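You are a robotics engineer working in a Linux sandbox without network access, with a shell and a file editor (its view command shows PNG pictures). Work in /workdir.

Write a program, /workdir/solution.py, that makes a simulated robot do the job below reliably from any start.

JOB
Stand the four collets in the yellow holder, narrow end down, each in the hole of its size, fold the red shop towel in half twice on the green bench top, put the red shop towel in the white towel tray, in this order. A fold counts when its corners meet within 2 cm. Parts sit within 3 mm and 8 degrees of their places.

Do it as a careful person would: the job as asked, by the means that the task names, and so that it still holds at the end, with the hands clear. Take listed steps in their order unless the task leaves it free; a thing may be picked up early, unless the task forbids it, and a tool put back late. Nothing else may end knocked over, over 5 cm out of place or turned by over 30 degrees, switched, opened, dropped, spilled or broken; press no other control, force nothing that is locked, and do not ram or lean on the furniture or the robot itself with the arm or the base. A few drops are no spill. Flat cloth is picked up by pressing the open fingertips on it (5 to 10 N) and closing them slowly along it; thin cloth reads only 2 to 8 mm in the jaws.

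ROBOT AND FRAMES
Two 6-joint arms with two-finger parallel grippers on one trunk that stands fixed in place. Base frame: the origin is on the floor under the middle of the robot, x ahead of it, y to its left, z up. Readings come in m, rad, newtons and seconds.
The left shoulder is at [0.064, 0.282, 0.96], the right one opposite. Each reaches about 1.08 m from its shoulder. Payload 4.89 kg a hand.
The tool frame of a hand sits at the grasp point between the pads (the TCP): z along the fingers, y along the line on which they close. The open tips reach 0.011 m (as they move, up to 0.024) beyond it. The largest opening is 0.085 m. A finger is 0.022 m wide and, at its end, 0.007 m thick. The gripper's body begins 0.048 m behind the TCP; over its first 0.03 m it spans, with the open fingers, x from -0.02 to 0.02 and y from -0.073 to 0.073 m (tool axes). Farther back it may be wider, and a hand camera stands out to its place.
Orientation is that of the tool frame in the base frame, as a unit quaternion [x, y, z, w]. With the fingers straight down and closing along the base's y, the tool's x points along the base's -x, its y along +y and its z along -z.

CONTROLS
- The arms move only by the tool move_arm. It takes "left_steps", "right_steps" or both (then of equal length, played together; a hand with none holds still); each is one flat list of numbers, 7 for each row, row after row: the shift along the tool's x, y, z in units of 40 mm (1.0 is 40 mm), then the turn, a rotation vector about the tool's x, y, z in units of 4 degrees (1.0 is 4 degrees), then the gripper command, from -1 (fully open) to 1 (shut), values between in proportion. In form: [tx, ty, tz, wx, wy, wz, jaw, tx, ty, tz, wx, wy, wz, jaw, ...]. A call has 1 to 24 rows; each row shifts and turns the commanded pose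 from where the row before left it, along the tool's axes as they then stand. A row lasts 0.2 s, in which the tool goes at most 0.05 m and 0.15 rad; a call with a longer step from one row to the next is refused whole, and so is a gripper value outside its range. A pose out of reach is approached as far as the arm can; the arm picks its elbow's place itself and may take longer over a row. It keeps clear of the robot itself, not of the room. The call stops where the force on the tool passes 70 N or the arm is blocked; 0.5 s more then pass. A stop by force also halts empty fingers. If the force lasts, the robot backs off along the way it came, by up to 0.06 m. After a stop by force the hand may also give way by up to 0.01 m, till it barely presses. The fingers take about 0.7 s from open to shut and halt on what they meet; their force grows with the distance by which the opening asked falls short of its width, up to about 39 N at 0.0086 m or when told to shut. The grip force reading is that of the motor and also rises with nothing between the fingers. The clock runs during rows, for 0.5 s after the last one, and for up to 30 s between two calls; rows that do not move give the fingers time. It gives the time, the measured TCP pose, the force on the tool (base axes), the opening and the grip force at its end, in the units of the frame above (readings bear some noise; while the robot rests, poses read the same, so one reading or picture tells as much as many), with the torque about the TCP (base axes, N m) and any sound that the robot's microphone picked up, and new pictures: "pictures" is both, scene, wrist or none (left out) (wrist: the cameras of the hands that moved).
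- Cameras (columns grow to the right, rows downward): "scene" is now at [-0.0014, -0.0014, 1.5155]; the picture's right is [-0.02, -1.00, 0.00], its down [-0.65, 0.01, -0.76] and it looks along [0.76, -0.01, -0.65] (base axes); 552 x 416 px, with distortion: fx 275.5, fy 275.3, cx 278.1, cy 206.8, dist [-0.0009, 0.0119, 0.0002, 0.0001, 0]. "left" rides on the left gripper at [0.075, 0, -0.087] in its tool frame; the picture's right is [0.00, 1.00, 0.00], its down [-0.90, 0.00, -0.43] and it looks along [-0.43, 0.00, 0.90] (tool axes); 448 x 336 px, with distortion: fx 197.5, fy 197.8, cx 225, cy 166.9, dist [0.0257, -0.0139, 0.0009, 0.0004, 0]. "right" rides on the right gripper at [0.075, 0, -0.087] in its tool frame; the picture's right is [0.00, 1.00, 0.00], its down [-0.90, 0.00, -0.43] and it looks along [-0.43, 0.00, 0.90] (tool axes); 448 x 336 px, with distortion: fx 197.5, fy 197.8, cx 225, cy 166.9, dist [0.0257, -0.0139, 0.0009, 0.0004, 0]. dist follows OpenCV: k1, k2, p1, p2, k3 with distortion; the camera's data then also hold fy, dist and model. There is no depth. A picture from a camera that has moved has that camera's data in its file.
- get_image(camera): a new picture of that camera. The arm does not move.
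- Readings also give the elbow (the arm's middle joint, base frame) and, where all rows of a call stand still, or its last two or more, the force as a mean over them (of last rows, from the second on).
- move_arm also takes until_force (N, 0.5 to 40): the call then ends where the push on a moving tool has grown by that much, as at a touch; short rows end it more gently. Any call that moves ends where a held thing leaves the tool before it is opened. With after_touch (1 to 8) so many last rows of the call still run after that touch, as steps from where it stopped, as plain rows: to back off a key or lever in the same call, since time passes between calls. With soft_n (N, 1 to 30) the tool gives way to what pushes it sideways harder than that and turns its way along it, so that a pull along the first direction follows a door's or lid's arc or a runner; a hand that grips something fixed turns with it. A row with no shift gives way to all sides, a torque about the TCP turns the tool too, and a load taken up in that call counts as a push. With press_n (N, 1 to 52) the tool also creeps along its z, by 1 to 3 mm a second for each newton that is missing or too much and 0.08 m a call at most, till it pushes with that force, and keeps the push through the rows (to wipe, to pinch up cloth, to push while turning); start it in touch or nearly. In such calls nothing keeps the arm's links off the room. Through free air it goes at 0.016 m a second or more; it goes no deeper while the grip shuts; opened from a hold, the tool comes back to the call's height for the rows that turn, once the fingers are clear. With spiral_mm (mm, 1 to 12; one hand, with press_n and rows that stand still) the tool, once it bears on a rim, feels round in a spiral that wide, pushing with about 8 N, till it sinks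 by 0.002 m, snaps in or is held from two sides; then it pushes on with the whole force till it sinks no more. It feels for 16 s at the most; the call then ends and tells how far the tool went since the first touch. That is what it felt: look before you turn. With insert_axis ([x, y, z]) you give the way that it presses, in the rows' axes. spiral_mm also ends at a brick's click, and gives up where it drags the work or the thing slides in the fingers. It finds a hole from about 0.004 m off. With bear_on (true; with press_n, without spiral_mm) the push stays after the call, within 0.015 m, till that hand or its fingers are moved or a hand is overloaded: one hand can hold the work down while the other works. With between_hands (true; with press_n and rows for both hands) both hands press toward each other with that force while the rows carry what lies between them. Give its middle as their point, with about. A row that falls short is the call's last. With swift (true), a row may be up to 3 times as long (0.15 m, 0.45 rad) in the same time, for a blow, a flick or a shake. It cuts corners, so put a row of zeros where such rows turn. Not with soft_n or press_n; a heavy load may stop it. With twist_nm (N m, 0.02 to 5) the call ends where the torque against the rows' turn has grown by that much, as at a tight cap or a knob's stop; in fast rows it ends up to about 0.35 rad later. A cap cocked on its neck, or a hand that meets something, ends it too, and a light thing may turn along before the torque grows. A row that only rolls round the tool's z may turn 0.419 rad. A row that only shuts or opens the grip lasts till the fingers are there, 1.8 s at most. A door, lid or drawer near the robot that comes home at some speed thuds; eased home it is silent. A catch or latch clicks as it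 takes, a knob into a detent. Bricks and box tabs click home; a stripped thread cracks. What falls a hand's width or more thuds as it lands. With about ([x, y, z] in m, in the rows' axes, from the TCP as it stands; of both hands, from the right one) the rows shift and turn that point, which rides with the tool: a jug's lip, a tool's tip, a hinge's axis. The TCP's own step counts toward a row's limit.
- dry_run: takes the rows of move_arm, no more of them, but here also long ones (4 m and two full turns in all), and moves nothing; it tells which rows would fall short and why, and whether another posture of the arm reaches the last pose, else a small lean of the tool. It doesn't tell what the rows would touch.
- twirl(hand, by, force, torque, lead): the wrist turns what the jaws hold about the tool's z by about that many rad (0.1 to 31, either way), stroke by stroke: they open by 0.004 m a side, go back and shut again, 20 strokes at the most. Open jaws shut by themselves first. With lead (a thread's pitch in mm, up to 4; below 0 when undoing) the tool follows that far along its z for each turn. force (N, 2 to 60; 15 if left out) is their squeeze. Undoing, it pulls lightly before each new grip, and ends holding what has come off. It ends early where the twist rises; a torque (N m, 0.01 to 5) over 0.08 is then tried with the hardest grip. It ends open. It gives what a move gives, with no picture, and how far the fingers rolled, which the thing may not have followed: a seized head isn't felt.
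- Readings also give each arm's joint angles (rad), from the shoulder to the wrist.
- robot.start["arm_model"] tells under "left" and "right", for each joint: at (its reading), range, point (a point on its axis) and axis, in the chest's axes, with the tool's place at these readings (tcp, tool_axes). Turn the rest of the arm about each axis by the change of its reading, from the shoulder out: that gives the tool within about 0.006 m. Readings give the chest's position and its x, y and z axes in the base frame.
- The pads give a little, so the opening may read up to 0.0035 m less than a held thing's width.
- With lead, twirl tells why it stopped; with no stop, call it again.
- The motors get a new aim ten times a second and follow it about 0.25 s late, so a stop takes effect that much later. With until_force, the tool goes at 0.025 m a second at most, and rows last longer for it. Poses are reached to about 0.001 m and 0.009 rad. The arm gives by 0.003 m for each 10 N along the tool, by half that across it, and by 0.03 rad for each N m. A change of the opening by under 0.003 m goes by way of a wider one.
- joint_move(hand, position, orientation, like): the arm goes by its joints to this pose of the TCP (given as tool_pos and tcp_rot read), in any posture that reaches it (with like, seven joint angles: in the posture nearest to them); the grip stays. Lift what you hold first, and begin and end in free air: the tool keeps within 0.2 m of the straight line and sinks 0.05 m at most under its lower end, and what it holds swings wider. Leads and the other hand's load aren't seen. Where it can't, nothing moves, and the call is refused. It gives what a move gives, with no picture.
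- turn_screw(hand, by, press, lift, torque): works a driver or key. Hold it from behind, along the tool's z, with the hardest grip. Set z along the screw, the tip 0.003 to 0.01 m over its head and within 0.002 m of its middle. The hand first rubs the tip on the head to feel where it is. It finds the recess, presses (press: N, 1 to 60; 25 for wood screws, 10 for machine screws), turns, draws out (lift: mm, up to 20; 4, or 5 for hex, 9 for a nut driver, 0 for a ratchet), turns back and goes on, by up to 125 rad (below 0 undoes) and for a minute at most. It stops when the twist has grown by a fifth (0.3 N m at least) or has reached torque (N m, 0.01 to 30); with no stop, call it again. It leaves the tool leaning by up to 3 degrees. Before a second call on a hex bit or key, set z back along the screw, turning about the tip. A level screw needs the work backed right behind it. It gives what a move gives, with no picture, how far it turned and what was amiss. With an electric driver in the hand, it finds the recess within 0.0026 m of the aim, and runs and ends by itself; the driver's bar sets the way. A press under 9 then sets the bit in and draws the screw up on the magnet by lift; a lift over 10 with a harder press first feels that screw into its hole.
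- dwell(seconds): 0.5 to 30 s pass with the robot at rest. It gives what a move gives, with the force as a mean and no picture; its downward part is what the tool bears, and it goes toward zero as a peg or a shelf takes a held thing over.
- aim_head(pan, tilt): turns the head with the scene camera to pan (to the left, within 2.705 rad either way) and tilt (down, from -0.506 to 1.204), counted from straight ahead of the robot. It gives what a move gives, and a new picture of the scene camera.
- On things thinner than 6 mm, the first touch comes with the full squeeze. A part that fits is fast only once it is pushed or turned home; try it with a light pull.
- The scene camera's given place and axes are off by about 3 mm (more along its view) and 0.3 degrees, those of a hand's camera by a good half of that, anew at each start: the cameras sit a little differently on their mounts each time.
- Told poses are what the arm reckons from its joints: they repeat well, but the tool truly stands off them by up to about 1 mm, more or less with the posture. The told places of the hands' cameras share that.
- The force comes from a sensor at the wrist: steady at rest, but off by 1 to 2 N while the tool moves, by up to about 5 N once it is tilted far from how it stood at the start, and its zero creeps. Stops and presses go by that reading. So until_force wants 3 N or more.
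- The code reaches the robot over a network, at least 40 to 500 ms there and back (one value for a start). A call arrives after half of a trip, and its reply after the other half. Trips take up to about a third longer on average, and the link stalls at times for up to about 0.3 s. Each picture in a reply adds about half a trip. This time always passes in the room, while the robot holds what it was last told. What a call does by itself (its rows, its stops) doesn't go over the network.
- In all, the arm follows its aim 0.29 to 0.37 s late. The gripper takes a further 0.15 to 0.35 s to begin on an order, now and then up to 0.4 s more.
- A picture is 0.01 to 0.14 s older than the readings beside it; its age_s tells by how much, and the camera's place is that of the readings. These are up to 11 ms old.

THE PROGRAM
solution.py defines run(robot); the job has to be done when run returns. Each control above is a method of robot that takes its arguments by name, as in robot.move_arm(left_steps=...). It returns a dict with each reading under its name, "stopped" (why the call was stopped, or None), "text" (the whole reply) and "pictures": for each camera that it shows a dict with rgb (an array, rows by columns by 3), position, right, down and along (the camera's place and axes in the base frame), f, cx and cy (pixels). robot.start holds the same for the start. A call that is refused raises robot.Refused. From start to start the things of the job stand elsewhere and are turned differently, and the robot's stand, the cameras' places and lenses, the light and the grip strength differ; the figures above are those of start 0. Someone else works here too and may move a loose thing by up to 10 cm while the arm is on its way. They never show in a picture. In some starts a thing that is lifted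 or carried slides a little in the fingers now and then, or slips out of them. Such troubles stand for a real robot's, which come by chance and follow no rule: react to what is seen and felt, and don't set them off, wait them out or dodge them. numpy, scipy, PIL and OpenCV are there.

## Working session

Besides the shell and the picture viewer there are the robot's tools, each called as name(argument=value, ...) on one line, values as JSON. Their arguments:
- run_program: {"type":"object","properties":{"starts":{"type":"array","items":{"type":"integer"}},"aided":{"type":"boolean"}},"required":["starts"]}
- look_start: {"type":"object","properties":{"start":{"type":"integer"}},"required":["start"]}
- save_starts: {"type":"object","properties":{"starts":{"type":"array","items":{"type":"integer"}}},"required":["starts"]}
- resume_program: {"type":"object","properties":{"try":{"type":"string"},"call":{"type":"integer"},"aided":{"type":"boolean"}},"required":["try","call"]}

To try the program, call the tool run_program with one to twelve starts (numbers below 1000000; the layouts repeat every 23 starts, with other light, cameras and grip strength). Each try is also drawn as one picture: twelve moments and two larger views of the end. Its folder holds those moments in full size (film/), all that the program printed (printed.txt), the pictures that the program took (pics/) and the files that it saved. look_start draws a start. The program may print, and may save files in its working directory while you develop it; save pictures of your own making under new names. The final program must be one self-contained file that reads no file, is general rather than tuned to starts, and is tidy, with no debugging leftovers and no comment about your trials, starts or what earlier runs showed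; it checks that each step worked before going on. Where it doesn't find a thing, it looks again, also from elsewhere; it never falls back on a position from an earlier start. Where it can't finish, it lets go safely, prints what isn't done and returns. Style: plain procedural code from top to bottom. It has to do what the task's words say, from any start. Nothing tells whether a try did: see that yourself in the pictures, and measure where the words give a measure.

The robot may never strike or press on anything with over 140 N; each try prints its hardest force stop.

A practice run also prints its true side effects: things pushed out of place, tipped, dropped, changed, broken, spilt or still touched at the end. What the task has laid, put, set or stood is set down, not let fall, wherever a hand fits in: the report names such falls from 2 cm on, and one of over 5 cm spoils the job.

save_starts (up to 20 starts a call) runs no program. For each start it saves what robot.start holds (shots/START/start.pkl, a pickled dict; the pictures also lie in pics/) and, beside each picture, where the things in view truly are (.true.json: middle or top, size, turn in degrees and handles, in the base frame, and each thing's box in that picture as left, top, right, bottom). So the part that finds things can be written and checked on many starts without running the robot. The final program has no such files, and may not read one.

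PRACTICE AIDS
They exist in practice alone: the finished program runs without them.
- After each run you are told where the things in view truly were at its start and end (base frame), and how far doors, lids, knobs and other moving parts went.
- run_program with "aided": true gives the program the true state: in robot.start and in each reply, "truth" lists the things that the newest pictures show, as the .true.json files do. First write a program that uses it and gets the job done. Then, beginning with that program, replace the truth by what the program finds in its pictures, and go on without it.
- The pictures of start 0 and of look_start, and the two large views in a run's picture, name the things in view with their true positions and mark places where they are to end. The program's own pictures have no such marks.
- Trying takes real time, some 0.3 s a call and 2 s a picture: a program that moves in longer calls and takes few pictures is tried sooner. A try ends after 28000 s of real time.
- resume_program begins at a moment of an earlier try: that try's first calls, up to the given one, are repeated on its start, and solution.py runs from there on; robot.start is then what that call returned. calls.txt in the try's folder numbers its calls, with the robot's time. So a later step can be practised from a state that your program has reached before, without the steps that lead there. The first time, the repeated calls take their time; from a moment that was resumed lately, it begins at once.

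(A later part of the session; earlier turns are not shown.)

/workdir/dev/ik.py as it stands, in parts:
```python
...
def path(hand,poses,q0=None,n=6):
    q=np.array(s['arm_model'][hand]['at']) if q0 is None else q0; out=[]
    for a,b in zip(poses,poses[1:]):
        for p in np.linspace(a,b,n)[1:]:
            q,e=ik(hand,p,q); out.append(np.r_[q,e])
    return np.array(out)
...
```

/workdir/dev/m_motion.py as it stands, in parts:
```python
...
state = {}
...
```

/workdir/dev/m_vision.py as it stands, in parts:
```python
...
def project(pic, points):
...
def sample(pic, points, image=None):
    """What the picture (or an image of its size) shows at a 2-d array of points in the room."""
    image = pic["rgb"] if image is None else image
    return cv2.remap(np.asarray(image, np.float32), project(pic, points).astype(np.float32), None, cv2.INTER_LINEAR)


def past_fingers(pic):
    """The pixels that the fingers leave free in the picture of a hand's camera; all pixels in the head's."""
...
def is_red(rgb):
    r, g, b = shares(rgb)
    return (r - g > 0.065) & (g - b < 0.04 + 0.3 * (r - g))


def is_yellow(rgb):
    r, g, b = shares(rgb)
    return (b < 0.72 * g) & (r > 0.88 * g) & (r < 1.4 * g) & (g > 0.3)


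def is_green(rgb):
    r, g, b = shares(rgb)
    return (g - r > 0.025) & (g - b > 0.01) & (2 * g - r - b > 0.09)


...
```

View /workdir/v/a.png

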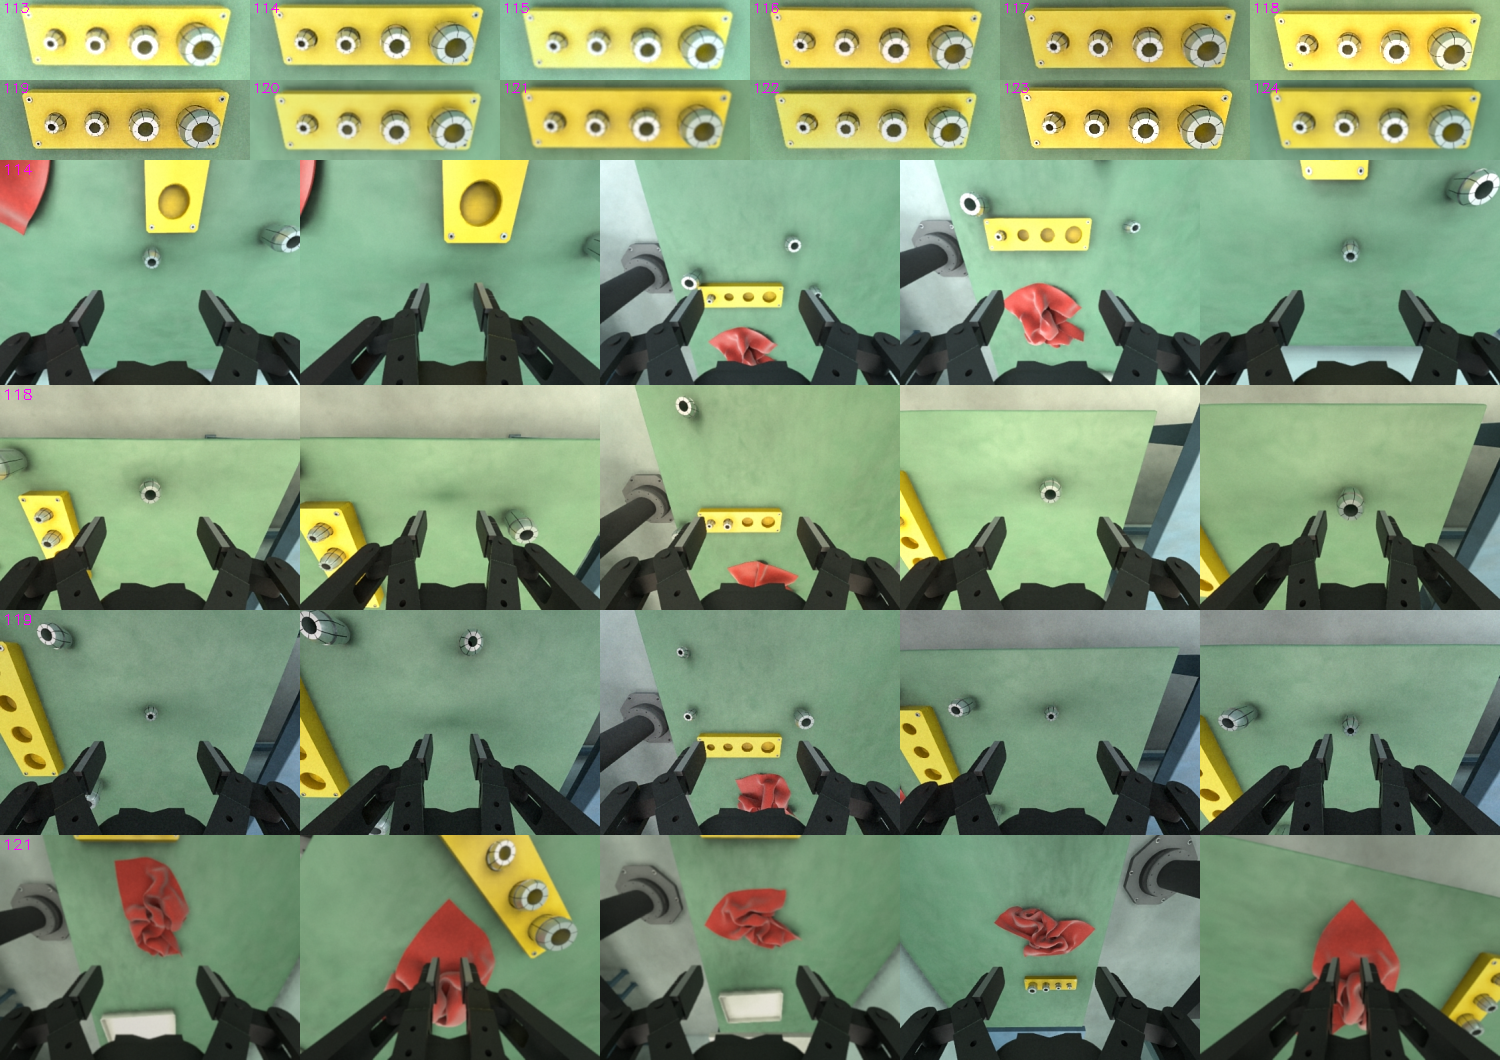

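run_program(starts=[2310,2311,2312,2313,2314,2315,2316,2317,2318,2319,2320,2321])

```text
start 2310: the program ran to its end; ended at 736 s after 322 calls; force stops 0; side effects: none; picture: runs/057_start2310/film.png
truly, at the start (base frame, m): large collet middle [0.852, 0.279, 0.763], turned -111.0 degrees; medium collet middle [0.66, 0.256, 0.76], turned -62.0 degrees; small collet middle [0.784, 0.278, 0.757], turned -123.0 degrees; tiny collet middle [0.959, 0.277, 0.756], turned 104.0 degrees; red shop towel middle [0.831, -0.068, 0.759], its own corners [[0.799, -0.114, 0.741], [0.881, -0.174, 0.762], [0.924, -0.108, 0.741], [0.775, 0.04, 0.741]], 28% lying open; green bench top top [0.97, -0.1, 0.74], turned -90.0 degrees; white towel tray top [0.815, -0.477, 0.744], turned -99.0 degrees; white towel tray middle [0.815, -0.477, 0.755], turned -99.0 degrees
truly, at the end (base frame, m): large collet middle [0.875, 0.201, 0.769], turned -76.0 degrees; medium collet middle [0.819, 0.201, 0.766], turned -43.0 degrees; small collet middle [0.767, 0.201, 0.763], turned -169.0 degrees; tiny collet middle [0.722, 0.201, 0.762], turned 44.0 degrees; red shop towel middle [0.806, -0.481, 0.748], its own corners [[0.7, -0.537, 0.747], [0.707, -0.544, 0.748], [0.697, -0.534, 0.751], [0.699, -0.542, 0.745]], 27% lying open; green bench top top [0.97, -0.1, 0.74], turned -90.0 degrees; white towel tray top [0.815, -0.477, 0.744], turned -99.0 degrees; white towel tray middle [0.815, -0.477, 0.755], turned -99.0 degrees
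Done: the collets stand in the holder and the folded towel lies in the tray.

start 2311: the program ran to its end; ended at 585 s after 283 calls; force stops 0; side effects: none; picture: runs/057_start2311/film.png
truly, at the start (base frame, m): large collet middle [0.908, 0.33, 0.763], turned 59.0 degrees; medium collet middle [0.836, 0.377, 0.76], turned 121.0 degrees; small collet middle [0.801, 0.317, 0.757], turned 170.0 degrees; tiny collet middle [0.667, 0.4, 0.756], turned -8.0 degrees; red shop towel middle [0.848, -0.044, 0.757], its own corners [[0.829, -0.102, 0.741], [0.929, -0.153, 0.776], [0.929, -0.051, 0.741], [0.777, 0.004, 0.744]], 29% lying open; green bench top top [0.97, -0.05, 0.74], turned -90.0 degrees; white towel tray top [0.919, -0.455, 0.744], turned -66.0 degrees
truly, at the end (base frame, m): large collet middle [0.874, 0.251, 0.769], turned 104.0 degrees; medium collet middle [0.819, 0.25, 0.766], turned 60.0 degrees; small collet middle [0.767, 0.25, 0.763], turned -147.0 degrees; tiny collet middle [0.721, 0.251, 0.762], turned -69.0 degrees; red shop towel middle [0.918, -0.46, 0.748], its own corners [[0.861, -0.563, 0.747], [0.86, -0.564, 0.748], [0.853, -0.562, 0.749], [0.86, -0.573, 0.745]], 27% lying open; green bench top top [0.97, -0.05, 0.74], turned -90.0 degrees; white towel tray top [0.919, -0.455, 0.744], turned -66.0 degrees
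Done: the collets stand in the holder and the folded towel lies in the tray.

start 2312: the program ran to its end; ended at 564 s after 280 calls; force stops 0; side effects: none; picture: runs/057_start2312/film.png
truly, at the start (base frame, m): large collet middle [0.751, 0.487, 0.763], turned -48.0 degrees; medium collet middle [0.882, 0.31, 0.76], turned -160.0 degrees; small collet middle [0.829, 0.376, 0.757], turned -20.0 degrees; tiny collet middle [0.848, 0.181, 0.756], turned -123.0 degrees; red shop towel middle [0.869, 0.035, 0.758], its own corners [[0.85, -0.016, 0.741], [0.944, -0.085, 0.775], [0.957, 0.023, 0.741], [0.748, 0.162, 0.741]], 27% lying open; green bench top top [0.97, -0.05, 0.74], turned -90.0 degrees; white towel tray top [0.938, -0.406, 0.744], turned -108.0 degrees
truly, at the end (base frame, m): large collet middle [0.875, 0.251, 0.769], turned -48.0 degrees; medium collet middle [0.82, 0.251, 0.766], turned -10.0 degrees; small collet middle [0.768, 0.251, 0.763], turned 26.0 degrees; tiny collet middle [0.722, 0.251, 0.762], turned -92.0 degrees; red shop towel middle [0.93, -0.408, 0.749], its own corners [[0.822, -0.449, 0.748], [0.821, -0.45, 0.749], [0.814, -0.444, 0.75], [0.813, -0.451, 0.745]], 27% lying open; green bench top top [0.97, -0.05, 0.74], turned -90.0 degrees; white towel tray top [0.938, -0.406, 0.744], turned -108.0 degrees
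Done: the collets stand in the holder and the folded towel lies in the tray.

start 2313: the program ran to its end; ended at 523 s after 252 calls; force stops 0; side effects: none; picture: runs/057_start2313/film.png
truly, at the start (base frame, m): large collet middle [0.932, 0.243, 0.763], turned -145.0 degrees; medium collet middle [0.801, 0.275, 0.76], turned -90.0 degrees; small collet middle [0.796, 0.355, 0.757], turned -126.0 degrees; tiny collet middle [0.711, 0.324, 0.756], turned 5.0 degrees; red shop towel middle [0.952, -0.097, 0.758], its own corners [[0.932, -0.147, 0.741], [1.036, -0.187, 0.776], [1.064, -0.088, 0.741], [0.845, 0.009, 0.741]], 31% lying open; white towel tray top [0.819, -0.473, 0.744], turned -117.0 degrees
truly, at the end (base frame, m): large collet middle [0.876, 0.201, 0.769], turned -176.0 degrees; medium collet middle [0.82, 0.2, 0.766], turned 30.0 degrees; small collet middle [0.768, 0.201, 0.763], turned -81.0 degrees; tiny collet middle [0.721, 0.201, 0.762], turned 5.0 degrees; red shop towel middle [0.814, -0.466, 0.748], its own corners [[0.759, -0.36, 0.753], [0.762, -0.354, 0.745], [0.756, -0.36, 0.747], [0.769, -0.358, 0.749]], 27% lying open; green bench top top [0.97, -0.1, 0.74], turned -90.0 degrees; white towel tray top [0.819, -0.473, 0.744], turned -117.0 degrees; white towel tray middle [0.819, -0.473, 0.755], turned -117.0 degrees
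Done: the collets stand in the holder and the folded towel lies in the tray.

start 2314: the program ran to its end; ended at 13 s after 8 calls; force stops 0; side effects: none; picture: runs/057_start2314/film.png
truly, at the start (base frame, m): large collet middle [0.679, 0.345, 0.763], turned -150.0 degrees; medium collet middle [0.937, 0.264, 0.76], turned 172.0 degrees; small collet middle [0.834, 0.304, 0.757], turned -104.0 degrees; tiny collet middle [0.715, 0.287, 0.756], turned 104.0 degrees; red shop towel middle [0.888, -0.071, 0.759], its own corners [[0.896, -0.115, 0.741], [1.009, -0.1, 0.777], [0.927, -0.092, 0.772], [0.777, 0.02, 0.741]], 23% lying open; green bench top top [0.97, -0.1, 0.74], turned -90.0 degrees; white towel tray top [0.881, -0.411, 0.744], turned -80.0 degrees
truly, at the end (base frame, m): large collet middle [0.679, 0.345, 0.763], turned -150.0 degrees; medium collet middle [0.937, 0.264, 0.76], turned 172.0 degrees; small collet middle [0.834, 0.304, 0.757], turned -104.0 degrees; tiny collet middle [0.715, 0.287, 0.756], turned 104.0 degrees; red shop towel middle [0.888, -0.071, 0.759], its own corners [[0.896, -0.115, 0.741], [1.009, -0.1, 0.777], [0.927, -0.092, 0.772], [0.777, 0.02, 0.741]], 23% lying open; green bench top top [0.97, -0.1, 0.74], turned -90.0 degrees; white towel tray top [0.881, -0.411, 0.744], turned -80.0 degrees
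Not done: stand the collets in the holder; fold the towel twice and put it in the tray (cannot see the holder).

start 2315: the program ran to its end; ended at 684 s after 324 calls; force stops 0; side effects: none; picture: runs/057_start2315/film.png
truly, at the start (base frame, m): large collet middle [0.915, 0.49, 0.763], turned -46.0 degrees; medium collet middle [0.909, 0.383, 0.76], turned -51.0 degrees; small collet middle [0.717, 0.488, 0.757], turned 31.0 degrees; tiny collet middle [0.848, 0.375, 0.756], turned -143.0 degrees; red shop towel middle [0.906, 0.045, 0.759], its own corners [[0.88, -0.001, 0.741], [0.973, -0.064, 0.776], [0.894, -0.008, 0.783], [0.828, 0.183, 0.741]], 24% lying open; green bench top top [0.97, 0.0, 0.74], turned -90.0 degrees; white towel tray top [0.817, -0.247, 0.744], turned -100.0 degrees; white towel tray middle [0.817, -0.247, 0.755], turned -100.0 degrees
truly, at the end (base frame, m): large collet middle [0.876, 0.3, 0.769], turned -46.0 degrees; medium collet middle [0.819, 0.3, 0.766], turned -111.0 degrees; small collet middle [0.767, 0.3, 0.763], turned 80.0 degrees; tiny collet middle [0.722, 0.3, 0.762], turned -142.0 degrees; red shop towel middle [0.811, -0.247, 0.747], its own corners [[0.705, -0.304, 0.747], [0.703, -0.303, 0.748], [0.702, -0.297, 0.749], [0.701, -0.303, 0.745]], 26% lying open; green bench top top [0.97, 0.0, 0.74], turned -90.0 degrees; white towel tray top [0.817, -0.247, 0.744], turned -100.0 degrees
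Done: the collets stand in the holder and the folded towel lies in the tray.

start 2316: the program ran to its end; ended at 669 s after 325 calls; force stops 0; side effects: none; picture: runs/057_start2316/film.png
truly, at the start (base frame, m): large collet middle [0.874, 0.371, 0.763], turned 82.0 degrees; medium collet middle [0.708, 0.319, 0.76], turned 106.0 degrees; small collet middle [0.753, 0.432, 0.757], turned 132.0 degrees; tiny collet middle [0.846, 0.155, 0.756], turned -38.0 degrees; red shop towel middle [0.901, -0.074, 0.758], its own corners [[0.9, -0.118, 0.741], [1.02, -0.142, 0.775], [0.942, -0.122, 0.782], [0.754, 0.026, 0.741]], 26% lying open; green bench top top [0.97, -0.1, 0.74], turned -90.0 degrees; white towel tray top [0.89, -0.356, 0.744], turned -87.0 degrees
truly, at the end (base frame, m): large collet middle [0.876, 0.2, 0.769], turned 82.0 degrees; medium collet middle [0.819, 0.2, 0.766], turned 47.0 degrees; small collet middle [0.768, 0.201, 0.763], turned 88.0 degrees; tiny collet middle [0.721, 0.2, 0.762], turned 15.0 degrees; red shop towel middle [0.884, -0.361, 0.748], its own corners [[0.788, -0.436, 0.747], [0.791, -0.436, 0.749], [0.786, -0.43, 0.749], [0.79, -0.44, 0.745]], 26% lying open; green bench top top [0.97, -0.1, 0.74], turned -90.0 degrees; white towel tray top [0.89, -0.356, 0.744], turned -87.0 degrees
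Done: the collets stand in the holder and the folded towel lies in the tray.

start 2317: the program ran to its end; ended at 578 s after 276 calls; force stops 0; side effects: none; picture: runs/057_start2317/film.png
truly, at the start (base frame, m): large collet middle [0.753, 0.214, 0.763], turned 171.0 degrees; medium collet middle [0.768, 0.426, 0.76], turned 85.0 degrees; small collet middle [0.858, 0.199, 0.757], turned 27.0 degrees; tiny collet middle [0.953, 0.193, 0.756], turned -96.0 degrees; red shop towel middle [0.836, -0.11, 0.758], its own corners [[0.812, -0.151, 0.741], [0.906, -0.213, 0.776], [0.931, -0.112, 0.741], [0.747, 0.008, 0.741]], 30% lying open; green bench top top [0.97, -0.15, 0.74], turned -90.0 degrees; white towel tray top [0.771, -0.506, 0.744], turned -90.0 degrees
truly, at the end (base frame, m): large collet middle [0.875, 0.15, 0.769], turned -114.0 degrees; medium collet middle [0.819, 0.149, 0.766], turned 129.0 degrees; small collet middle [0.769, 0.151, 0.763], turned 117.0 degrees; tiny collet middle [0.722, 0.151, 0.762], turned -96.0 degrees; red shop towel middle [0.765, -0.51, 0.747], its own corners [[0.667, -0.58, 0.746], [0.67, -0.585, 0.748], [0.668, -0.577, 0.75], [0.668, -0.583, 0.745]], 27% lying open; green bench top top [0.97, -0.15, 0.74], turned -90.0 degrees; white towel tray top [0.771, -0.506, 0.744], turned -90.0 degrees; white towel tray middle [0.771, -0.506, 0.755], turned -90.0 degrees
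Done: the collets stand in the holder and the folded towel lies in the tray.

start 2318: the program ran to its end; ended at 775 s after 321 calls; force stops 0; side effects: none; picture: runs/057_start2318/film.png
truly, at the start (base frame, m): large collet middle [0.757, 0.229, 0.763], turned 123.0 degrees; medium collet middle [0.926, 0.413, 0.76], turned 175.0 degrees; small collet middle [0.778, 0.498, 0.757], turned -77.0 degrees; tiny collet middle [0.732, 0.347, 0.756], turned 135.0 degrees; red shop towel middle [0.915, -0.02, 0.757], its own corners [[0.912, -0.066, 0.741], [1.027, -0.073, 0.777], [1.039, 0.062, 0.741], [0.775, 0.072, 0.741]], 34% lying open; white towel tray top [0.817, -0.337, 0.744], turned -115.0 degrees; white towel tray middle [0.817, -0.337, 0.755], turned -115.0 degrees
truly, at the end (base frame, m): large collet middle [0.875, 0.3, 0.769], turned -163.0 degrees; medium collet middle [0.82, 0.3, 0.766], turned 82.0 degrees; small collet middle [0.767, 0.3, 0.763], turned -121.0 degrees; tiny collet middle [0.721, 0.3, 0.762], turned 135.0 degrees; red shop towel middle [0.81, -0.339, 0.748], its own corners [[0.691, -0.359, 0.746], [0.693, -0.365, 0.748], [0.692, -0.359, 0.749], [0.689, -0.366, 0.745]], 27% lying open; green bench top top [0.97, 0.0, 0.74], turned -90.0 degrees; white towel tray top [0.817, -0.337, 0.744], turned -115.0 degrees
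Done: the collets stand in the holder and the folded towel lies in the tray.

start 2319: the program ran to its end; ended at 815 s after 369 calls; force stops 0; side effects: none; picture: runs/057_start2319/film.png
truly, at the start (base frame, m): large collet middle [0.978, 0.42, 0.763], turned -88.0 degrees; medium collet middle [0.668, 0.466, 0.76], turned -99.0 degrees; small collet middle [0.754, 0.388, 0.757], turned -158.0 degrees; tiny collet middle [0.965, 0.369, 0.756], turned 79.0 degrees; red shop towel middle [0.897, -0.038, 0.757], its own corners [[0.889, -0.089, 0.741], [1.0, -0.121, 0.776], [0.992, -0.047, 0.741], [0.811, 0.114, 0.741]], 29% lying open; green bench top top [0.97, 0.0, 0.74], turned -90.0 degrees; white towel tray top [0.929, -0.308, 0.744], turned -95.0 degrees
truly, at the end (base frame, m): large collet middle [0.876, 0.301, 0.769], turned -133.0 degrees; medium collet middle [0.819, 0.3, 0.766], turned -38.0 degrees; small collet middle [0.767, 0.3, 0.763], turned -40.0 degrees; tiny collet middle [0.722, 0.301, 0.762], turned -19.0 degrees; red shop towel middle [0.924, -0.311, 0.748], its own corners [[0.817, -0.372, 0.747], [0.824, -0.375, 0.749], [0.82, -0.37, 0.749], [0.819, -0.38, 0.745]], 27% lying open; green bench top top [0.97, 0.0, 0.74], turned -90.0 degrees; white towel tray top [0.929, -0.308, 0.744], turned -95.0 degrees
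Done: the collets stand in the holder and the folded towel lies in the tray.

start 2320: the program ran to its end; ended at 591 s after 291 calls; force stops 0; side effects: none; picture: runs/057_start2320/film.png
truly, at the start (base frame, m): large collet middle [0.794, 0.436, 0.763], turned 134.0 degrees; medium collet middle [0.756, 0.316, 0.76], turned 79.0 degrees; small collet middle [0.894, 0.323, 0.757], turned -140.0 degrees; tiny collet middle [0.693, 0.493, 0.756], turned -129.0 degrees; red shop towel middle [0.88, 0.026, 0.756], its own corners [[0.865, -0.017, 0.741], [0.968, -0.067, 0.776], [0.996, 0.022, 0.741], [0.806, 0.141, 0.741]], 31% lying open; green bench top top [0.97, -0.05, 0.74], turned -90.0 degrees; white towel tray top [0.909, -0.337, 0.744], turned -113.0 degrees
truly, at the end (base frame, m): large collet middle [0.875, 0.251, 0.769], turned 134.0 degrees; medium collet middle [0.82, 0.25, 0.766], turned -147.0 degrees; small collet middle [0.768, 0.25, 0.763], turned -34.0 degrees; tiny collet middle [0.721, 0.25, 0.762], turned -129.0 degrees; red shop towel middle [0.902, -0.339, 0.747], its own corners [[0.784, -0.365, 0.746], [0.784, -0.368, 0.748], [0.786, -0.36, 0.749], [0.784, -0.368, 0.745]], 27% lying open; green bench top top [0.97, -0.05, 0.74], turned -90.0 degrees; white towel tray top [0.909, -0.337, 0.744], turned -113.0 degrees
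Done: the collets stand in the holder and the folded towel lies in the tray.

start 2321: the program ran to its end; ended at 523 s after 266 calls; force stops 0; side effects: none; picture: runs/057_start2321/film.png
truly, at the start (base frame, m): large collet middle [0.811, 0.421, 0.763], turned 17.0 degrees; medium collet middle [0.709, 0.192, 0.76], turned 67.0 degrees; small collet middle [0.751, 0.352, 0.757], turned -70.0 degrees; tiny collet middle [0.842, 0.325, 0.756], turned -92.0 degrees; red shop towel middle [0.855, -0.075, 0.76], its own corners [[0.864, -0.117, 0.741], [0.985, -0.098, 0.774], [0.937, -0.051, 0.741], [0.7, 0.0, 0.741]], 25% lying open; white towel tray top [0.918, -0.422, 0.744], turned -68.0 degrees
truly, at the end (base frame, m): large collet middle [0.876, 0.25, 0.769], turned 17.0 degrees; medium collet middle [0.821, 0.25, 0.766], turned 22.0 degrees; small collet middle [0.768, 0.25, 0.763], turned -25.0 degrees; tiny collet middle [0.722, 0.251, 0.762], turned -32.0 degrees; red shop towel middle [0.913, -0.424, 0.747], its own corners [[0.852, -0.528, 0.746], [0.853, -0.531, 0.748], [0.848, -0.525, 0.75], [0.854, -0.531, 0.745]], 27% lying open; green bench top top [0.97, -0.05, 0.74], turned -90.0 degrees; white towel tray top [0.918, -0.422, 0.744], turned -68.0 degrees
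Done: the collets stand in the holder and the folded towel lies in the tray.
```

```bash
cd /workdir; ls runs/057_start2314/pics shots | head -80 | tr '\n' ' '; cat > dev/t9.py <<'E'
import cv2,glob,numpy as np,json,sys
sys.path.insert(0,'/workdir'); import solution as S
np.set_printoptions(precision=3,suppress=True)
def load(f):
    p={k:np.array(v) if isinstance(v,list) else v for k,v in json.load(open(f[:-3]+'json')).items()}; p['rgb']=cv2.imread(f)[...,::-1]
    if 'scene' not in f: p['opening']=0.085
    return p
S.state['bench']=0.74
if __name__=="__main__":
    p=load(sorted(glob.glob('/workdir/runs/057_start2314/pics/*scene.png'))[1])
    u,v=S.project(p,[0.8,0.2,0.76]).astype(int)
    c=p['rgb'][v-40:v+40,u-40:u+40]
    print(c[38:43,30:52:3].reshape(-1,3).tolist()[:16])
    m=(S.is_yellow(c)*255).astype(np.uint8)
    cv2.imwrite('/workdir/v/a.png',np.hstack([p['rgb'][...,::-1],cv2.resize(c[...,::-1],(416,416),interpolation=0),cv2.resize(np.dstack([m]*3),(416,416),interpolation=0)]))
E
python3 dev/t9.py
```

```text
runs/057_start2314/pics: 000_left.json 000_left.png 000_right.json 000_right.png 000_scene.json 000_scene.png 002_scene.json 002_scene.png 003_scene.json 003_scene.png 004_scene.json 004_scene.png 005_scene.json 005_scene.png  shots: 0 1 10 11 12 13 14 15 16 17 18 19 2 20 21 22 23 24 25 26 27 28 29 3 30 31 32 33 34 35 36 37 38 39 4 5 6 7 8 9 [[176, 227, 171], [255, 255, 198], [255, 255, 185], [245, 225, 88], [252, 237, 98], [255, 255, 183], [255, 255, 186], [153, 190, 132], [183, 230, 172], [253, 255, 196], [255, 255, 192], [255, 252, 141], [255, 253, 144], [255, 255, 190], [255, 255, 181], [153, 190, 138]]
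```

View /workdir/v/a.png

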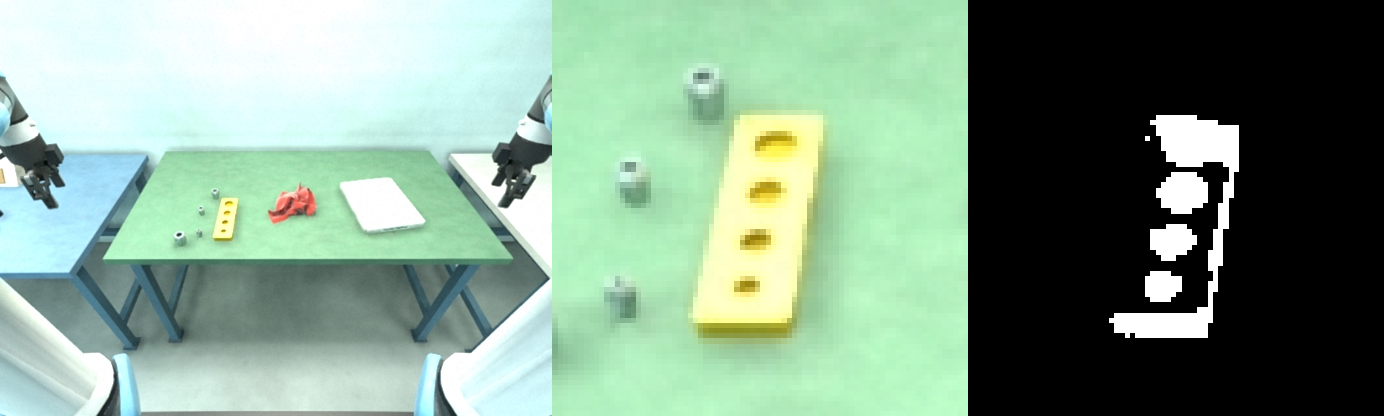

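save_starts(starts=[5000,5001,5002,5003,5004,5005,5006,5007,5008,5009,5010,5011,5012,5013,5014,5015,5016,5017,5018,2314])

```text
shots/5000: start.pkl, pics/000_scene.true.json, pics/000_right.true.json, pics/000_left.true.json
shots/5001: start.pkl, pics/000_scene.true.json, pics/000_right.true.json, pics/000_left.true.json
shots/5002: start.pkl, pics/000_scene.true.json, pics/000_right.true.json, pics/000_left.true.json
shots/5003: start.pkl, pics/000_scene.true.json, pics/000_right.true.json, pics/000_left.true.json
shots/5004: start.pkl, pics/000_scene.true.json, pics/000_right.true.json, pics/000_left.true.json
shots/5005: start.pkl, pics/000_scene.true.json, pics/000_right.true.json, pics/000_left.true.json
shots/5006: start.pkl, pics/000_scene.true.json, pics/000_right.true.json, pics/000_left.true.json
shots/5007: start.pkl, pics/000_scene.true.json, pics/000_right.true.json, pics/000_left.true.json
shots/5008: start.pkl, pics/000_scene.true.json, pics/000_right.true.json, pics/000_left.true.json
shots/5009: start.pkl, pics/000_scene.true.json, pics/000_right.true.json, pics/000_left.true.json
shots/5010: start.pkl, pics/000_scene.true.json, pics/000_right.true.json, pics/000_left.true.json
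shots/5011: start.pkl, pics/000_scene.true.json, pics/000_right.true.json, pics/000_left.true.json
shots/5012: start.pkl, pics/000_scene.true.json, pics/000_right.true.json, pics/000_left.true.json
shots/5013: start.pkl, pics/000_scene.true.json, pics/000_right.true.json, pics/000_left.true.json
shots/5014: start.pkl, pics/000_scene.true.json, pics/000_right.true.json, pics/000_left.true.json
shots/5015: start.pkl, pics/000_scene.true.json, pics/000_right.true.json, pics/000_left.true.json
shots/5016: start.pkl, pics/000_scene.true.json, pics/000_right.true.json, pics/000_left.true.json
shots/5017: start.pkl, pics/000_scene.true.json, pics/000_right.true.json, pics/000_left.true.json
shots/5018: start.pkl, pics/000_scene.true.json, pics/000_right.true.json, pics/000_left.true.json
shots/2314: start.pkl, pics/000_scene.true.json, pics/000_right.true.json, pics/000_left.true.json
```

```bash
cd /workdir; ls shots/5000 shots/5000/pics; python3 -c "
import json;[print(str(x)[:260]) for x in json.load(open('shots/5000/pics/000_scene.true.json'))]"
```

```text
shots/5000:
pics
start.pkl

shots/5000/pics:
000_left.json
000_left.png
000_left.true.json
000_right.json
000_right.png
000_right.true.json
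000_scene.json
000_scene.png
000_scene.true.json
time_s
things
```

save_starts(starts=[5020,5021,5022,5023,5024,5025,5026,5027,5028,5029,5030,5031,5032,5033,5034,5035,5036,5037,5038,5039])

```text
shots/5020: start.pkl, pics/000_scene.true.json, pics/000_right.true.json, pics/000_left.true.json
shots/5021: start.pkl, pics/000_scene.true.json, pics/000_right.true.json, pics/000_left.true.json
shots/5022: start.pkl, pics/000_scene.true.json, pics/000_right.true.json, pics/000_left.true.json
shots/5023: start.pkl, pics/000_scene.true.json, pics/000_right.true.json, pics/000_left.true.json
shots/5024: start.pkl, pics/000_scene.true.json, pics/000_right.true.json, pics/000_left.true.json
shots/5025: start.pkl, pics/000_scene.true.json, pics/000_right.true.json, pics/000_left.true.json
shots/5026: start.pkl, pics/000_scene.true.json, pics/000_right.true.json, pics/000_left.true.json
shots/5027: start.pkl, pics/000_scene.true.json, pics/000_right.true.json, pics/000_left.true.json
shots/5028: start.pkl, pics/000_scene.true.json, pics/000_right.true.json, pics/000_left.true.json
shots/5029: start.pkl, pics/000_scene.true.json, pics/000_right.true.json, pics/000_left.true.json
shots/5030: start.pkl, pics/000_scene.true.json, pics/000_right.true.json, pics/000_left.true.json
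shots/5031: start.pkl, pics/000_scene.true.json, pics/000_right.true.json, pics/000_left.true.json
shots/5032: start.pkl, pics/000_scene.true.json, pics/000_right.true.json, pics/000_left.true.json
shots/5033: start.pkl, pics/000_scene.true.json, pics/000_right.true.json, pics/000_left.true.json
shots/5034: start.pkl, pics/000_scene.true.json, pics/000_right.true.json, pics/000_left.true.json
shots/5035: start.pkl, pics/000_scene.true.json, pics/000_right.true.json, pics/000_left.true.json
shots/5036: start.pkl, pics/000_scene.true.json, pics/000_right.true.json, pics/000_left.true.json
shots/5037: start.pkl, pics/000_scene.true.json, pics/000_right.true.json, pics/000_left.true.json
shots/5038: start.pkl, pics/000_scene.true.json, pics/000_right.true.json, pics/000_left.true.json
shots/5039: start.pkl, pics/000_scene.true.json, pics/000_right.true.json, pics/000_left.true.json
```

save_starts(starts=[5040,5041,5042,5043,5044,5045,5046,5047,5048,5049,5050,5051,5052,5053,5054,5055,5056,5057,5058,5059])

```text
shots/5040: start.pkl, pics/000_scene.true.json, pics/000_right.true.json, pics/000_left.true.json
shots/5041: start.pkl, pics/000_scene.true.json, pics/000_right.true.json, pics/000_left.true.json
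shots/5042: start.pkl, pics/000_scene.true.json, pics/000_right.true.json, pics/000_left.true.json
shots/5043: start.pkl, pics/000_scene.true.json, pics/000_right.true.json, pics/000_left.true.json
shots/5044: start.pkl, pics/000_scene.true.json, pics/000_right.true.json, pics/000_left.true.json
shots/5045: start.pkl, pics/000_scene.true.json, pics/000_right.true.json, pics/000_left.true.json
shots/5046: start.pkl, pics/000_scene.true.json, pics/000_right.true.json, pics/000_left.true.json
shots/5047: start.pkl, pics/000_scene.true.json, pics/000_right.true.json, pics/000_left.true.json
shots/5048: start.pkl, pics/000_scene.true.json, pics/000_right.true.json, pics/000_left.true.json
shots/5049: start.pkl, pics/000_scene.true.json, pics/000_right.true.json, pics/000_left.true.json
shots/5050: start.pkl, pics/000_scene.true.json, pics/000_right.true.json, pics/000_left.true.json
shots/5051: start.pkl, pics/000_scene.true.json, pics/000_right.true.json, pics/000_left.true.json
shots/5052: start.pkl, pics/000_scene.true.json, pics/000_right.true.json, pics/000_left.true.json
shots/5053: start.pkl, pics/000_scene.true.json, pics/000_right.true.json, pics/000_left.true.json
shots/5054: start.pkl, pics/000_scene.true.json, pics/000_right.true.json, pics/000_left.true.json
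shots/5055: start.pkl, pics/000_scene.true.json, pics/000_right.true.json, pics/000_left.true.json
shots/5056: start.pkl, pics/000_scene.true.json, pics/000_right.true.json, pics/000_left.true.json
shots/5057: start.pkl, pics/000_scene.true.json, pics/000_right.true.json, pics/000_left.true.json
shots/5058: start.pkl, pics/000_scene.true.json, pics/000_right.true.json, pics/000_left.true.json
shots/5059: start.pkl, pics/000_scene.true.json, pics/000_right.true.json, pics/000_left.true.json
```

save_starts(starts=[5060,5061,5062,5063,5064,5065,5066,5067,5068,5069,5070,5071,5072,5073,5074,5075,5076,5077,5078,5079])

```text
shots/5060: start.pkl, pics/000_scene.true.json, pics/000_right.true.json, pics/000_left.true.json
shots/5061: start.pkl, pics/000_scene.true.json, pics/000_right.true.json, pics/000_left.true.json
shots/5062: start.pkl, pics/000_scene.true.json, pics/000_right.true.json, pics/000_left.true.json
shots/5063: start.pkl, pics/000_scene.true.json, pics/000_right.true.json, pics/000_left.true.json
shots/5064: start.pkl, pics/000_scene.true.json, pics/000_right.true.json, pics/000_left.true.json
shots/5065: start.pkl, pics/000_scene.true.json, pics/000_right.true.json, pics/000_left.true.json
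shots/5066: start.pkl, pics/000_scene.true.json, pics/000_right.true.json, pics/000_left.true.json
shots/5067: start.pkl, pics/000_scene.true.json, pics/000_right.true.json, pics/000_left.true.json
shots/5068: start.pkl, pics/000_scene.true.json, pics/000_right.true.json, pics/000_left.true.json
shots/5069: start.pkl, pics/000_scene.true.json, pics/000_right.true.json, pics/000_left.true.json
shots/5070: start.pkl, pics/000_scene.true.json, pics/000_right.true.json, pics/000_left.true.json
shots/5071: start.pkl, pics/000_scene.true.json, pics/000_right.true.json, pics/000_left.true.json
shots/5072: start.pkl, pics/000_scene.true.json, pics/000_right.true.json, pics/000_left.true.json
shots/5073: start.pkl, pics/000_scene.true.json, pics/000_right.true.json, pics/000_left.true.json
shots/5074: start.pkl, pics/000_scene.true.json, pics/000_right.true.json, pics/000_left.true.json
shots/5075: start.pkl, pics/000_scene.true.json, pics/000_right.true.json, pics/000_left.true.json
shots/5076: start.pkl, pics/000_scene.true.json, pics/000_right.true.json, pics/000_left.true.json
shots/5077: start.pkl, pics/000_scene.true.json, pics/000_right.true.json, pics/000_left.true.json
shots/5078: start.pkl, pics/000_scene.true.json, pics/000_right.true.json, pics/000_left.true.json
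shots/5079: start.pkl, pics/000_scene.true.json, pics/000_right.true.json, pics/000_left.true.json
```

save_starts(starts=[5080,5081,5082,5083,5084,5085,5086,5087,5088,5089,5090,5091,5092,5093,5094,5095,5096,5097,5098,5099])

```text
shots/5080: start.pkl, pics/000_scene.true.json, pics/000_right.true.json, pics/000_left.true.json
shots/5081: start.pkl, pics/000_scene.true.json, pics/000_right.true.json, pics/000_left.true.json
shots/5082: start.pkl, pics/000_scene.true.json, pics/000_right.true.json, pics/000_left.true.json
shots/5083: start.pkl, pics/000_scene.true.json, pics/000_right.true.json, pics/000_left.true.json
shots/5084: start.pkl, pics/000_scene.true.json, pics/000_right.true.json, pics/000_left.true.json
shots/5085: start.pkl, pics/000_scene.true.json, pics/000_right.true.json, pics/000_left.true.json
shots/5086: start.pkl, pics/000_scene.true.json, pics/000_right.true.json, pics/000_left.true.json
shots/5087: start.pkl, pics/000_scene.true.json, pics/000_right.true.json, pics/000_left.true.json
shots/5088: start.pkl, pics/000_scene.true.json, pics/000_right.true.json, pics/000_left.true.json
shots/5089: start.pkl, pics/000_scene.true.json, pics/000_right.true.json, pics/000_left.true.json
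shots/5090: start.pkl, pics/000_scene.true.json, pics/000_right.true.json, pics/000_left.true.json
shots/5091: start.pkl, pics/000_scene.true.json, pics/000_right.true.json, pics/000_left.true.json
shots/5092: start.pkl, pics/000_scene.true.json, pics/000_right.true.json, pics/000_left.true.json
shots/5093: start.pkl, pics/000_scene.true.json, pics/000_right.true.json, pics/000_left.true.json
shots/5094: start.pkl, pics/000_scene.true.json, pics/000_right.true.json, pics/000_left.true.json
shots/5095: start.pkl, pics/000_scene.true.json, pics/000_right.true.json, pics/000_left.true.json
shots/5096: start.pkl, pics/000_scene.true.json, pics/000_right.true.json, pics/000_left.true.json
shots/5097: start.pkl, pics/000_scene.true.json, pics/000_right.true.json, pics/000_left.true.json
shots/5098: start.pkl, pics/000_scene.true.json, pics/000_right.true.json, pics/000_left.true.json
shots/5099: start.pkl, pics/000_scene.true.json, pics/000_right.true.json, pics/000_left.true.json
```

save_starts(starts=[5100,5101,5102,5103,5104,5105,5106,5107,5108,5109,5110,5111,5112,5113,5114,5115,5116,5117,5118,5119])

```text
shots/5100: start.pkl, pics/000_scene.true.json, pics/000_right.true.json, pics/000_left.true.json
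shots/5101: start.pkl, pics/000_scene.true.json, pics/000_right.true.json, pics/000_left.true.json
shots/5102: start.pkl, pics/000_scene.true.json, pics/000_right.true.json, pics/000_left.true.json
shots/5103: start.pkl, pics/000_scene.true.json, pics/000_right.true.json, pics/000_left.true.json
shots/5104: start.pkl, pics/000_scene.true.json, pics/000_right.true.json, pics/000_left.true.json
shots/5105: start.pkl, pics/000_scene.true.json, pics/000_right.true.json, pics/000_left.true.json
shots/5106: start.pkl, pics/000_scene.true.json, pics/000_right.true.json, pics/000_left.true.json
shots/5107: start.pkl, pics/000_scene.true.json, pics/000_right.true.json, pics/000_left.true.json
shots/5108: start.pkl, pics/000_scene.true.json, pics/000_right.true.json, pics/000_left.true.json
shots/5109: start.pkl, pics/000_scene.true.json, pics/000_right.true.json, pics/000_left.true.json
shots/5110: start.pkl, pics/000_scene.true.json, pics/000_right.true.json, pics/000_left.true.json
shots/5111: start.pkl, pics/000_scene.true.json, pics/000_right.true.json, pics/000_left.true.json
shots/5112: start.pkl, pics/000_scene.true.json, pics/000_right.true.json, pics/000_left.true.json
shots/5113: start.pkl, pics/000_scene.true.json, pics/000_right.true.json, pics/000_left.true.json
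shots/5114: start.pkl, pics/000_scene.true.json, pics/000_right.true.json, pics/000_left.true.json
shots/5115: start.pkl, pics/000_scene.true.json, pics/000_right.true.json, pics/000_left.true.json
shots/5116: start.pkl, pics/000_scene.true.json, pics/000_right.true.json, pics/000_left.true.json
shots/5117: start.pkl, pics/000_scene.true.json, pics/000_right.true.json, pics/000_left.true.json
shots/5118: start.pkl, pics/000_scene.true.json, pics/000_right.true.json, pics/000_left.true.json
shots/5119: start.pkl, pics/000_scene.true.json, pics/000_right.true.json, pics/000_left.true.json
```

save_starts(starts=[5120,5121,5122,5123,5124,5125,5126,5127,5128,5129,5130,5131,5132,5133,5134,5135,5136,5137,5138,5139])

```text
shots/5120: start.pkl, pics/000_scene.true.json, pics/000_right.true.json, pics/000_left.true.json
shots/5121: start.pkl, pics/000_scene.true.json, pics/000_right.true.json, pics/000_left.true.json
shots/5122: start.pkl, pics/000_scene.true.json, pics/000_right.true.json, pics/000_left.true.json
shots/5123: start.pkl, pics/000_scene.true.json, pics/000_right.true.json, pics/000_left.true.json
shots/5124: start.pkl, pics/000_scene.true.json, pics/000_right.true.json, pics/000_left.true.json
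shots/5125: start.pkl, pics/000_scene.true.json, pics/000_right.true.json, pics/000_left.true.json
shots/5126: start.pkl, pics/000_scene.true.json, pics/000_right.true.json, pics/000_left.true.json
shots/5127: start.pkl, pics/000_scene.true.json, pics/000_right.true.json, pics/000_left.true.json
shots/5128: start.pkl, pics/000_scene.true.json, pics/000_right.true.json, pics/000_left.true.json
shots/5129: start.pkl, pics/000_scene.true.json, pics/000_right.true.json, pics/000_left.true.json
shots/5130: start.pkl, pics/000_scene.true.json, pics/000_right.true.json, pics/000_left.true.json
shots/5131: start.pkl, pics/000_scene.true.json, pics/000_right.true.json, pics/000_left.true.json
shots/5132: start.pkl, pics/000_scene.true.json, pics/000_right.true.json, pics/000_left.true.json
shots/5133: start.pkl, pics/000_scene.true.json, pics/000_right.true.json, pics/000_left.true.json
shots/5134: start.pkl, pics/000_scene.true.json, pics/000_right.true.json, pics/000_left.true.json
shots/5135: start.pkl, pics/000_scene.true.json, pics/000_right.true.json, pics/000_left.true.json
shots/5136: start.pkl, pics/000_scene.true.json, pics/000_right.true.json, pics/000_left.true.json
shots/5137: start.pkl, pics/000_scene.true.json, pics/000_right.true.json, pics/000_left.true.json
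shots/5138: start.pkl, pics/000_scene.true.json, pics/000_right.true.json, pics/000_left.true.json
shots/5139: start.pkl, pics/000_scene.true.json, pics/000_right.true.json, pics/000_left.true.json
```

save_starts(starts=[5140,5141,5142,5143,5144,5145,5146,5147,5148,5149,5150,5151,5152,5153,5154,5155,5156,5157,5158,5159])

```text
shots/5140: start.pkl, pics/000_scene.true.json, pics/000_right.true.json, pics/000_left.true.json
shots/5141: start.pkl, pics/000_scene.true.json, pics/000_right.true.json, pics/000_left.true.json
shots/5142: start.pkl, pics/000_scene.true.json, pics/000_right.true.json, pics/000_left.true.json
shots/5143: start.pkl, pics/000_scene.true.json, pics/000_right.true.json, pics/000_left.true.json
shots/5144: start.pkl, pics/000_scene.true.json, pics/000_right.true.json, pics/000_left.true.json
shots/5145: start.pkl, pics/000_scene.true.json, pics/000_right.true.json, pics/000_left.true.json
shots/5146: start.pkl, pics/000_scene.true.json, pics/000_right.true.json, pics/000_left.true.json
shots/5147: start.pkl, pics/000_scene.true.json, pics/000_right.true.json, pics/000_left.true.json
shots/5148: start.pkl, pics/000_scene.true.json, pics/000_right.true.json, pics/000_left.true.json
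shots/5149: start.pkl, pics/000_scene.true.json, pics/000_right.true.json, pics/000_left.true.json
shots/5150: start.pkl, pics/000_scene.true.json, pics/000_right.true.json, pics/000_left.true.json
shots/5151: start.pkl, pics/000_scene.true.json, pics/000_right.true.json, pics/000_left.true.json
shots/5152: start.pkl, pics/000_scene.true.json, pics/000_right.true.json, pics/000_left.true.json
shots/5153: start.pkl, pics/000_scene.true.json, pics/000_right.true.json, pics/000_left.true.json
shots/5154: start.pkl, pics/000_scene.true.json, pics/000_right.true.json, pics/000_left.true.json
shots/5155: start.pkl, pics/000_scene.true.json, pics/000_right.true.json, pics/000_left.true.json
shots/5156: start.pkl, pics/000_scene.true.json, pics/000_right.true.json, pics/000_left.true.json
shots/5157: start.pkl, pics/000_scene.true.json, pics/000_right.true.json, pics/000_left.true.json
shots/5158: start.pkl, pics/000_scene.true.json, pics/000_right.true.json, pics/000_left.true.json
shots/5159: start.pkl, pics/000_scene.true.json, pics/000_right.true.json, pics/000_left.true.json
```

```bash
cd /workdir; python3 -c "
import json;[print(str(x)[:200]) for x in json.load(open('shots/5000/pics/000_scene.true.json'))['things']]"
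```

```text
{'name': 'large collet', 'centre': [0.827, 0.424, 0.763], 'size': [0.041, 0.041, 0.046], 'yaw': 132.0, 'tilt': 0, 'foot_top_z': [0.74, 0.786], 'box': [182, 208, 193, 221]}
{'name': 'medium collet', 'centre': [0.733, 0.582, 0.76], 'size': [0.033, 0.033, 0.04], 'yaw': -113.0, 'tilt': 0, 'foot_top_z': [0.74, 0.78], 'box': [136, 224, 146, 236]}
{'name': 'small collet', 'centre': [0.661, 0.385, 0.757], 'size': [0.026, 0.026, 0.034], 'yaw': 69.0, 'tilt': 0, 'foot_top_z': [0.74, 0.774], 'box': [181, 241, 188, 251]}
{'name': 'tiny collet', 'centre': [0.981, 0.372, 0.756], 'size': [0.021, 0.021, 0.032], 'yaw': 125.0, 'tilt': 0, 'foot_top_z': [0.74, 0.771], 'box': [207, 191, 211, 198]}
{'name': 'red shop towel', 'centre': [0.878, 0.044, 0.757], 'corners': [[0.794, -0.003, 0.758], [0.94, -0.068, 0.753], [0.999, 0.106, 0.753], [0.811, 0.187, 0.741]], 'top_z': 0.792, 'own_corners': [[0
{'name': 'green bench top', 'top': [0.97, 0.05, 0.74], 'size': [1.38, 0.7], 'yaw': -90.0}
{'name': 'white towel tray', 'top': [0.851, -0.362, 0.744], 'size': [0.224, 0.278], 'yaw': -84.0}
```

```bash
cd /workdir; cat > dev/t10.py <<'E'
from t9 import *
import pickle,os
BY={};TR={};TW={}
for f in glob.glob('/workdir/shots/*/pics/*.true.json'):
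    s=int(f.split('/')[3])
    for t in json.load(open(f))['things']:
        if t['name']=='green bench top': BY[s%23]=t['top'][1]
        if t['name']=='white towel tray' and 'top' in t: TR[s%23]=t['top']
        if t['name']=='red shop towel': TW[s%23]=t['centre']
def patch(p,c,hx,hy):
    P=np.array([[[c[0]+x,c[1]+y,c[2]] for x in np.linspace(-hx,hx,30)] for y in np.linspace(-hy,hy,20)])
    ok=S.sample(p,P,S.past_fingers(p))>0.99
    return S.sample(p,P)[ok] if ok.mean()>0.6 else None
if __name__=="__main__":
  D=[]
  fs=sorted(glob.glob('/workdir/shots/*/pics/*.png'))
  seen=set()
  for f in sorted(glob.glob('/workdir/runs/0[45]*/pics/002_scene.png')):
    s=f.split('start')[1].split('/')[0]
    if s not in seen: seen.add(s); fs.append(f)
  for f in fs:
    s=int(f.split('/')[3].split('start')[-1]); p=load(f); cam=f.split('_')[-1][:-4]+('R' if 'runs' in f else '')
    g=p['rgb'][S.is_green(p['rgb'])&(p['rgb'][...,1]>70)]
    D.append(dict(s=s,cam=cam,f=f,holder=patch(p,[0.8,BY[s%23]+0.3,0.76],0.1,0.026),tray=patch(p,TR[s%23],0.07,0.07),towel=patch(p,TW[s%23],0.025,0.025),bench=patch(p,[0.68,BY[s%23]+0.08,0.74],0.03,0.12)))
  pickle.dump(D,open('/workdir/dev/col.pkl','wb'))
  im=np.full((4*330,1400,3),255,np.uint8)
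  for cam in('scene','sceneR','left','right'):
    for name,fn in(('holder',S.is_yellow),('bench',S.is_green),('towel',S.is_red),('tray',lambda c:~S.is_green(c)&~S.is_yellow(c)&~S.is_red(c))):
        R=[(fn(d[name]).mean(),d['s'],np.median(d[name],0)) for d in D if d['cam']==cam and d[name] is not None]
        R.sort(key=lambda r:r[0])
        print(cam,name,len(R),' '.join('%d:%.2f(%d,%d,%d)'%(s,a,*c) for a,s,c in R[:7] if a<0.93))
E
cd dev; python3 t10.py
```

```text
Traceback (most recent call last):
  File "/workdir/dev/t10.py", line 24, in <module>
    D.append(dict(s=s,cam=cam,f=f,holder=patch(p,[0.8,BY[s%23]+0.3,0.76],0.1,0.026),tray=patch(p,TR[s%23],0.07,0.07),towel=patch(p,TW[s%23],0.025,0.025),bench=patch(p,[0.68,BY[s%23]+0.08,0.74],0.03,0.12)))
                                                      ~~^^^^^^
KeyError: 19
```

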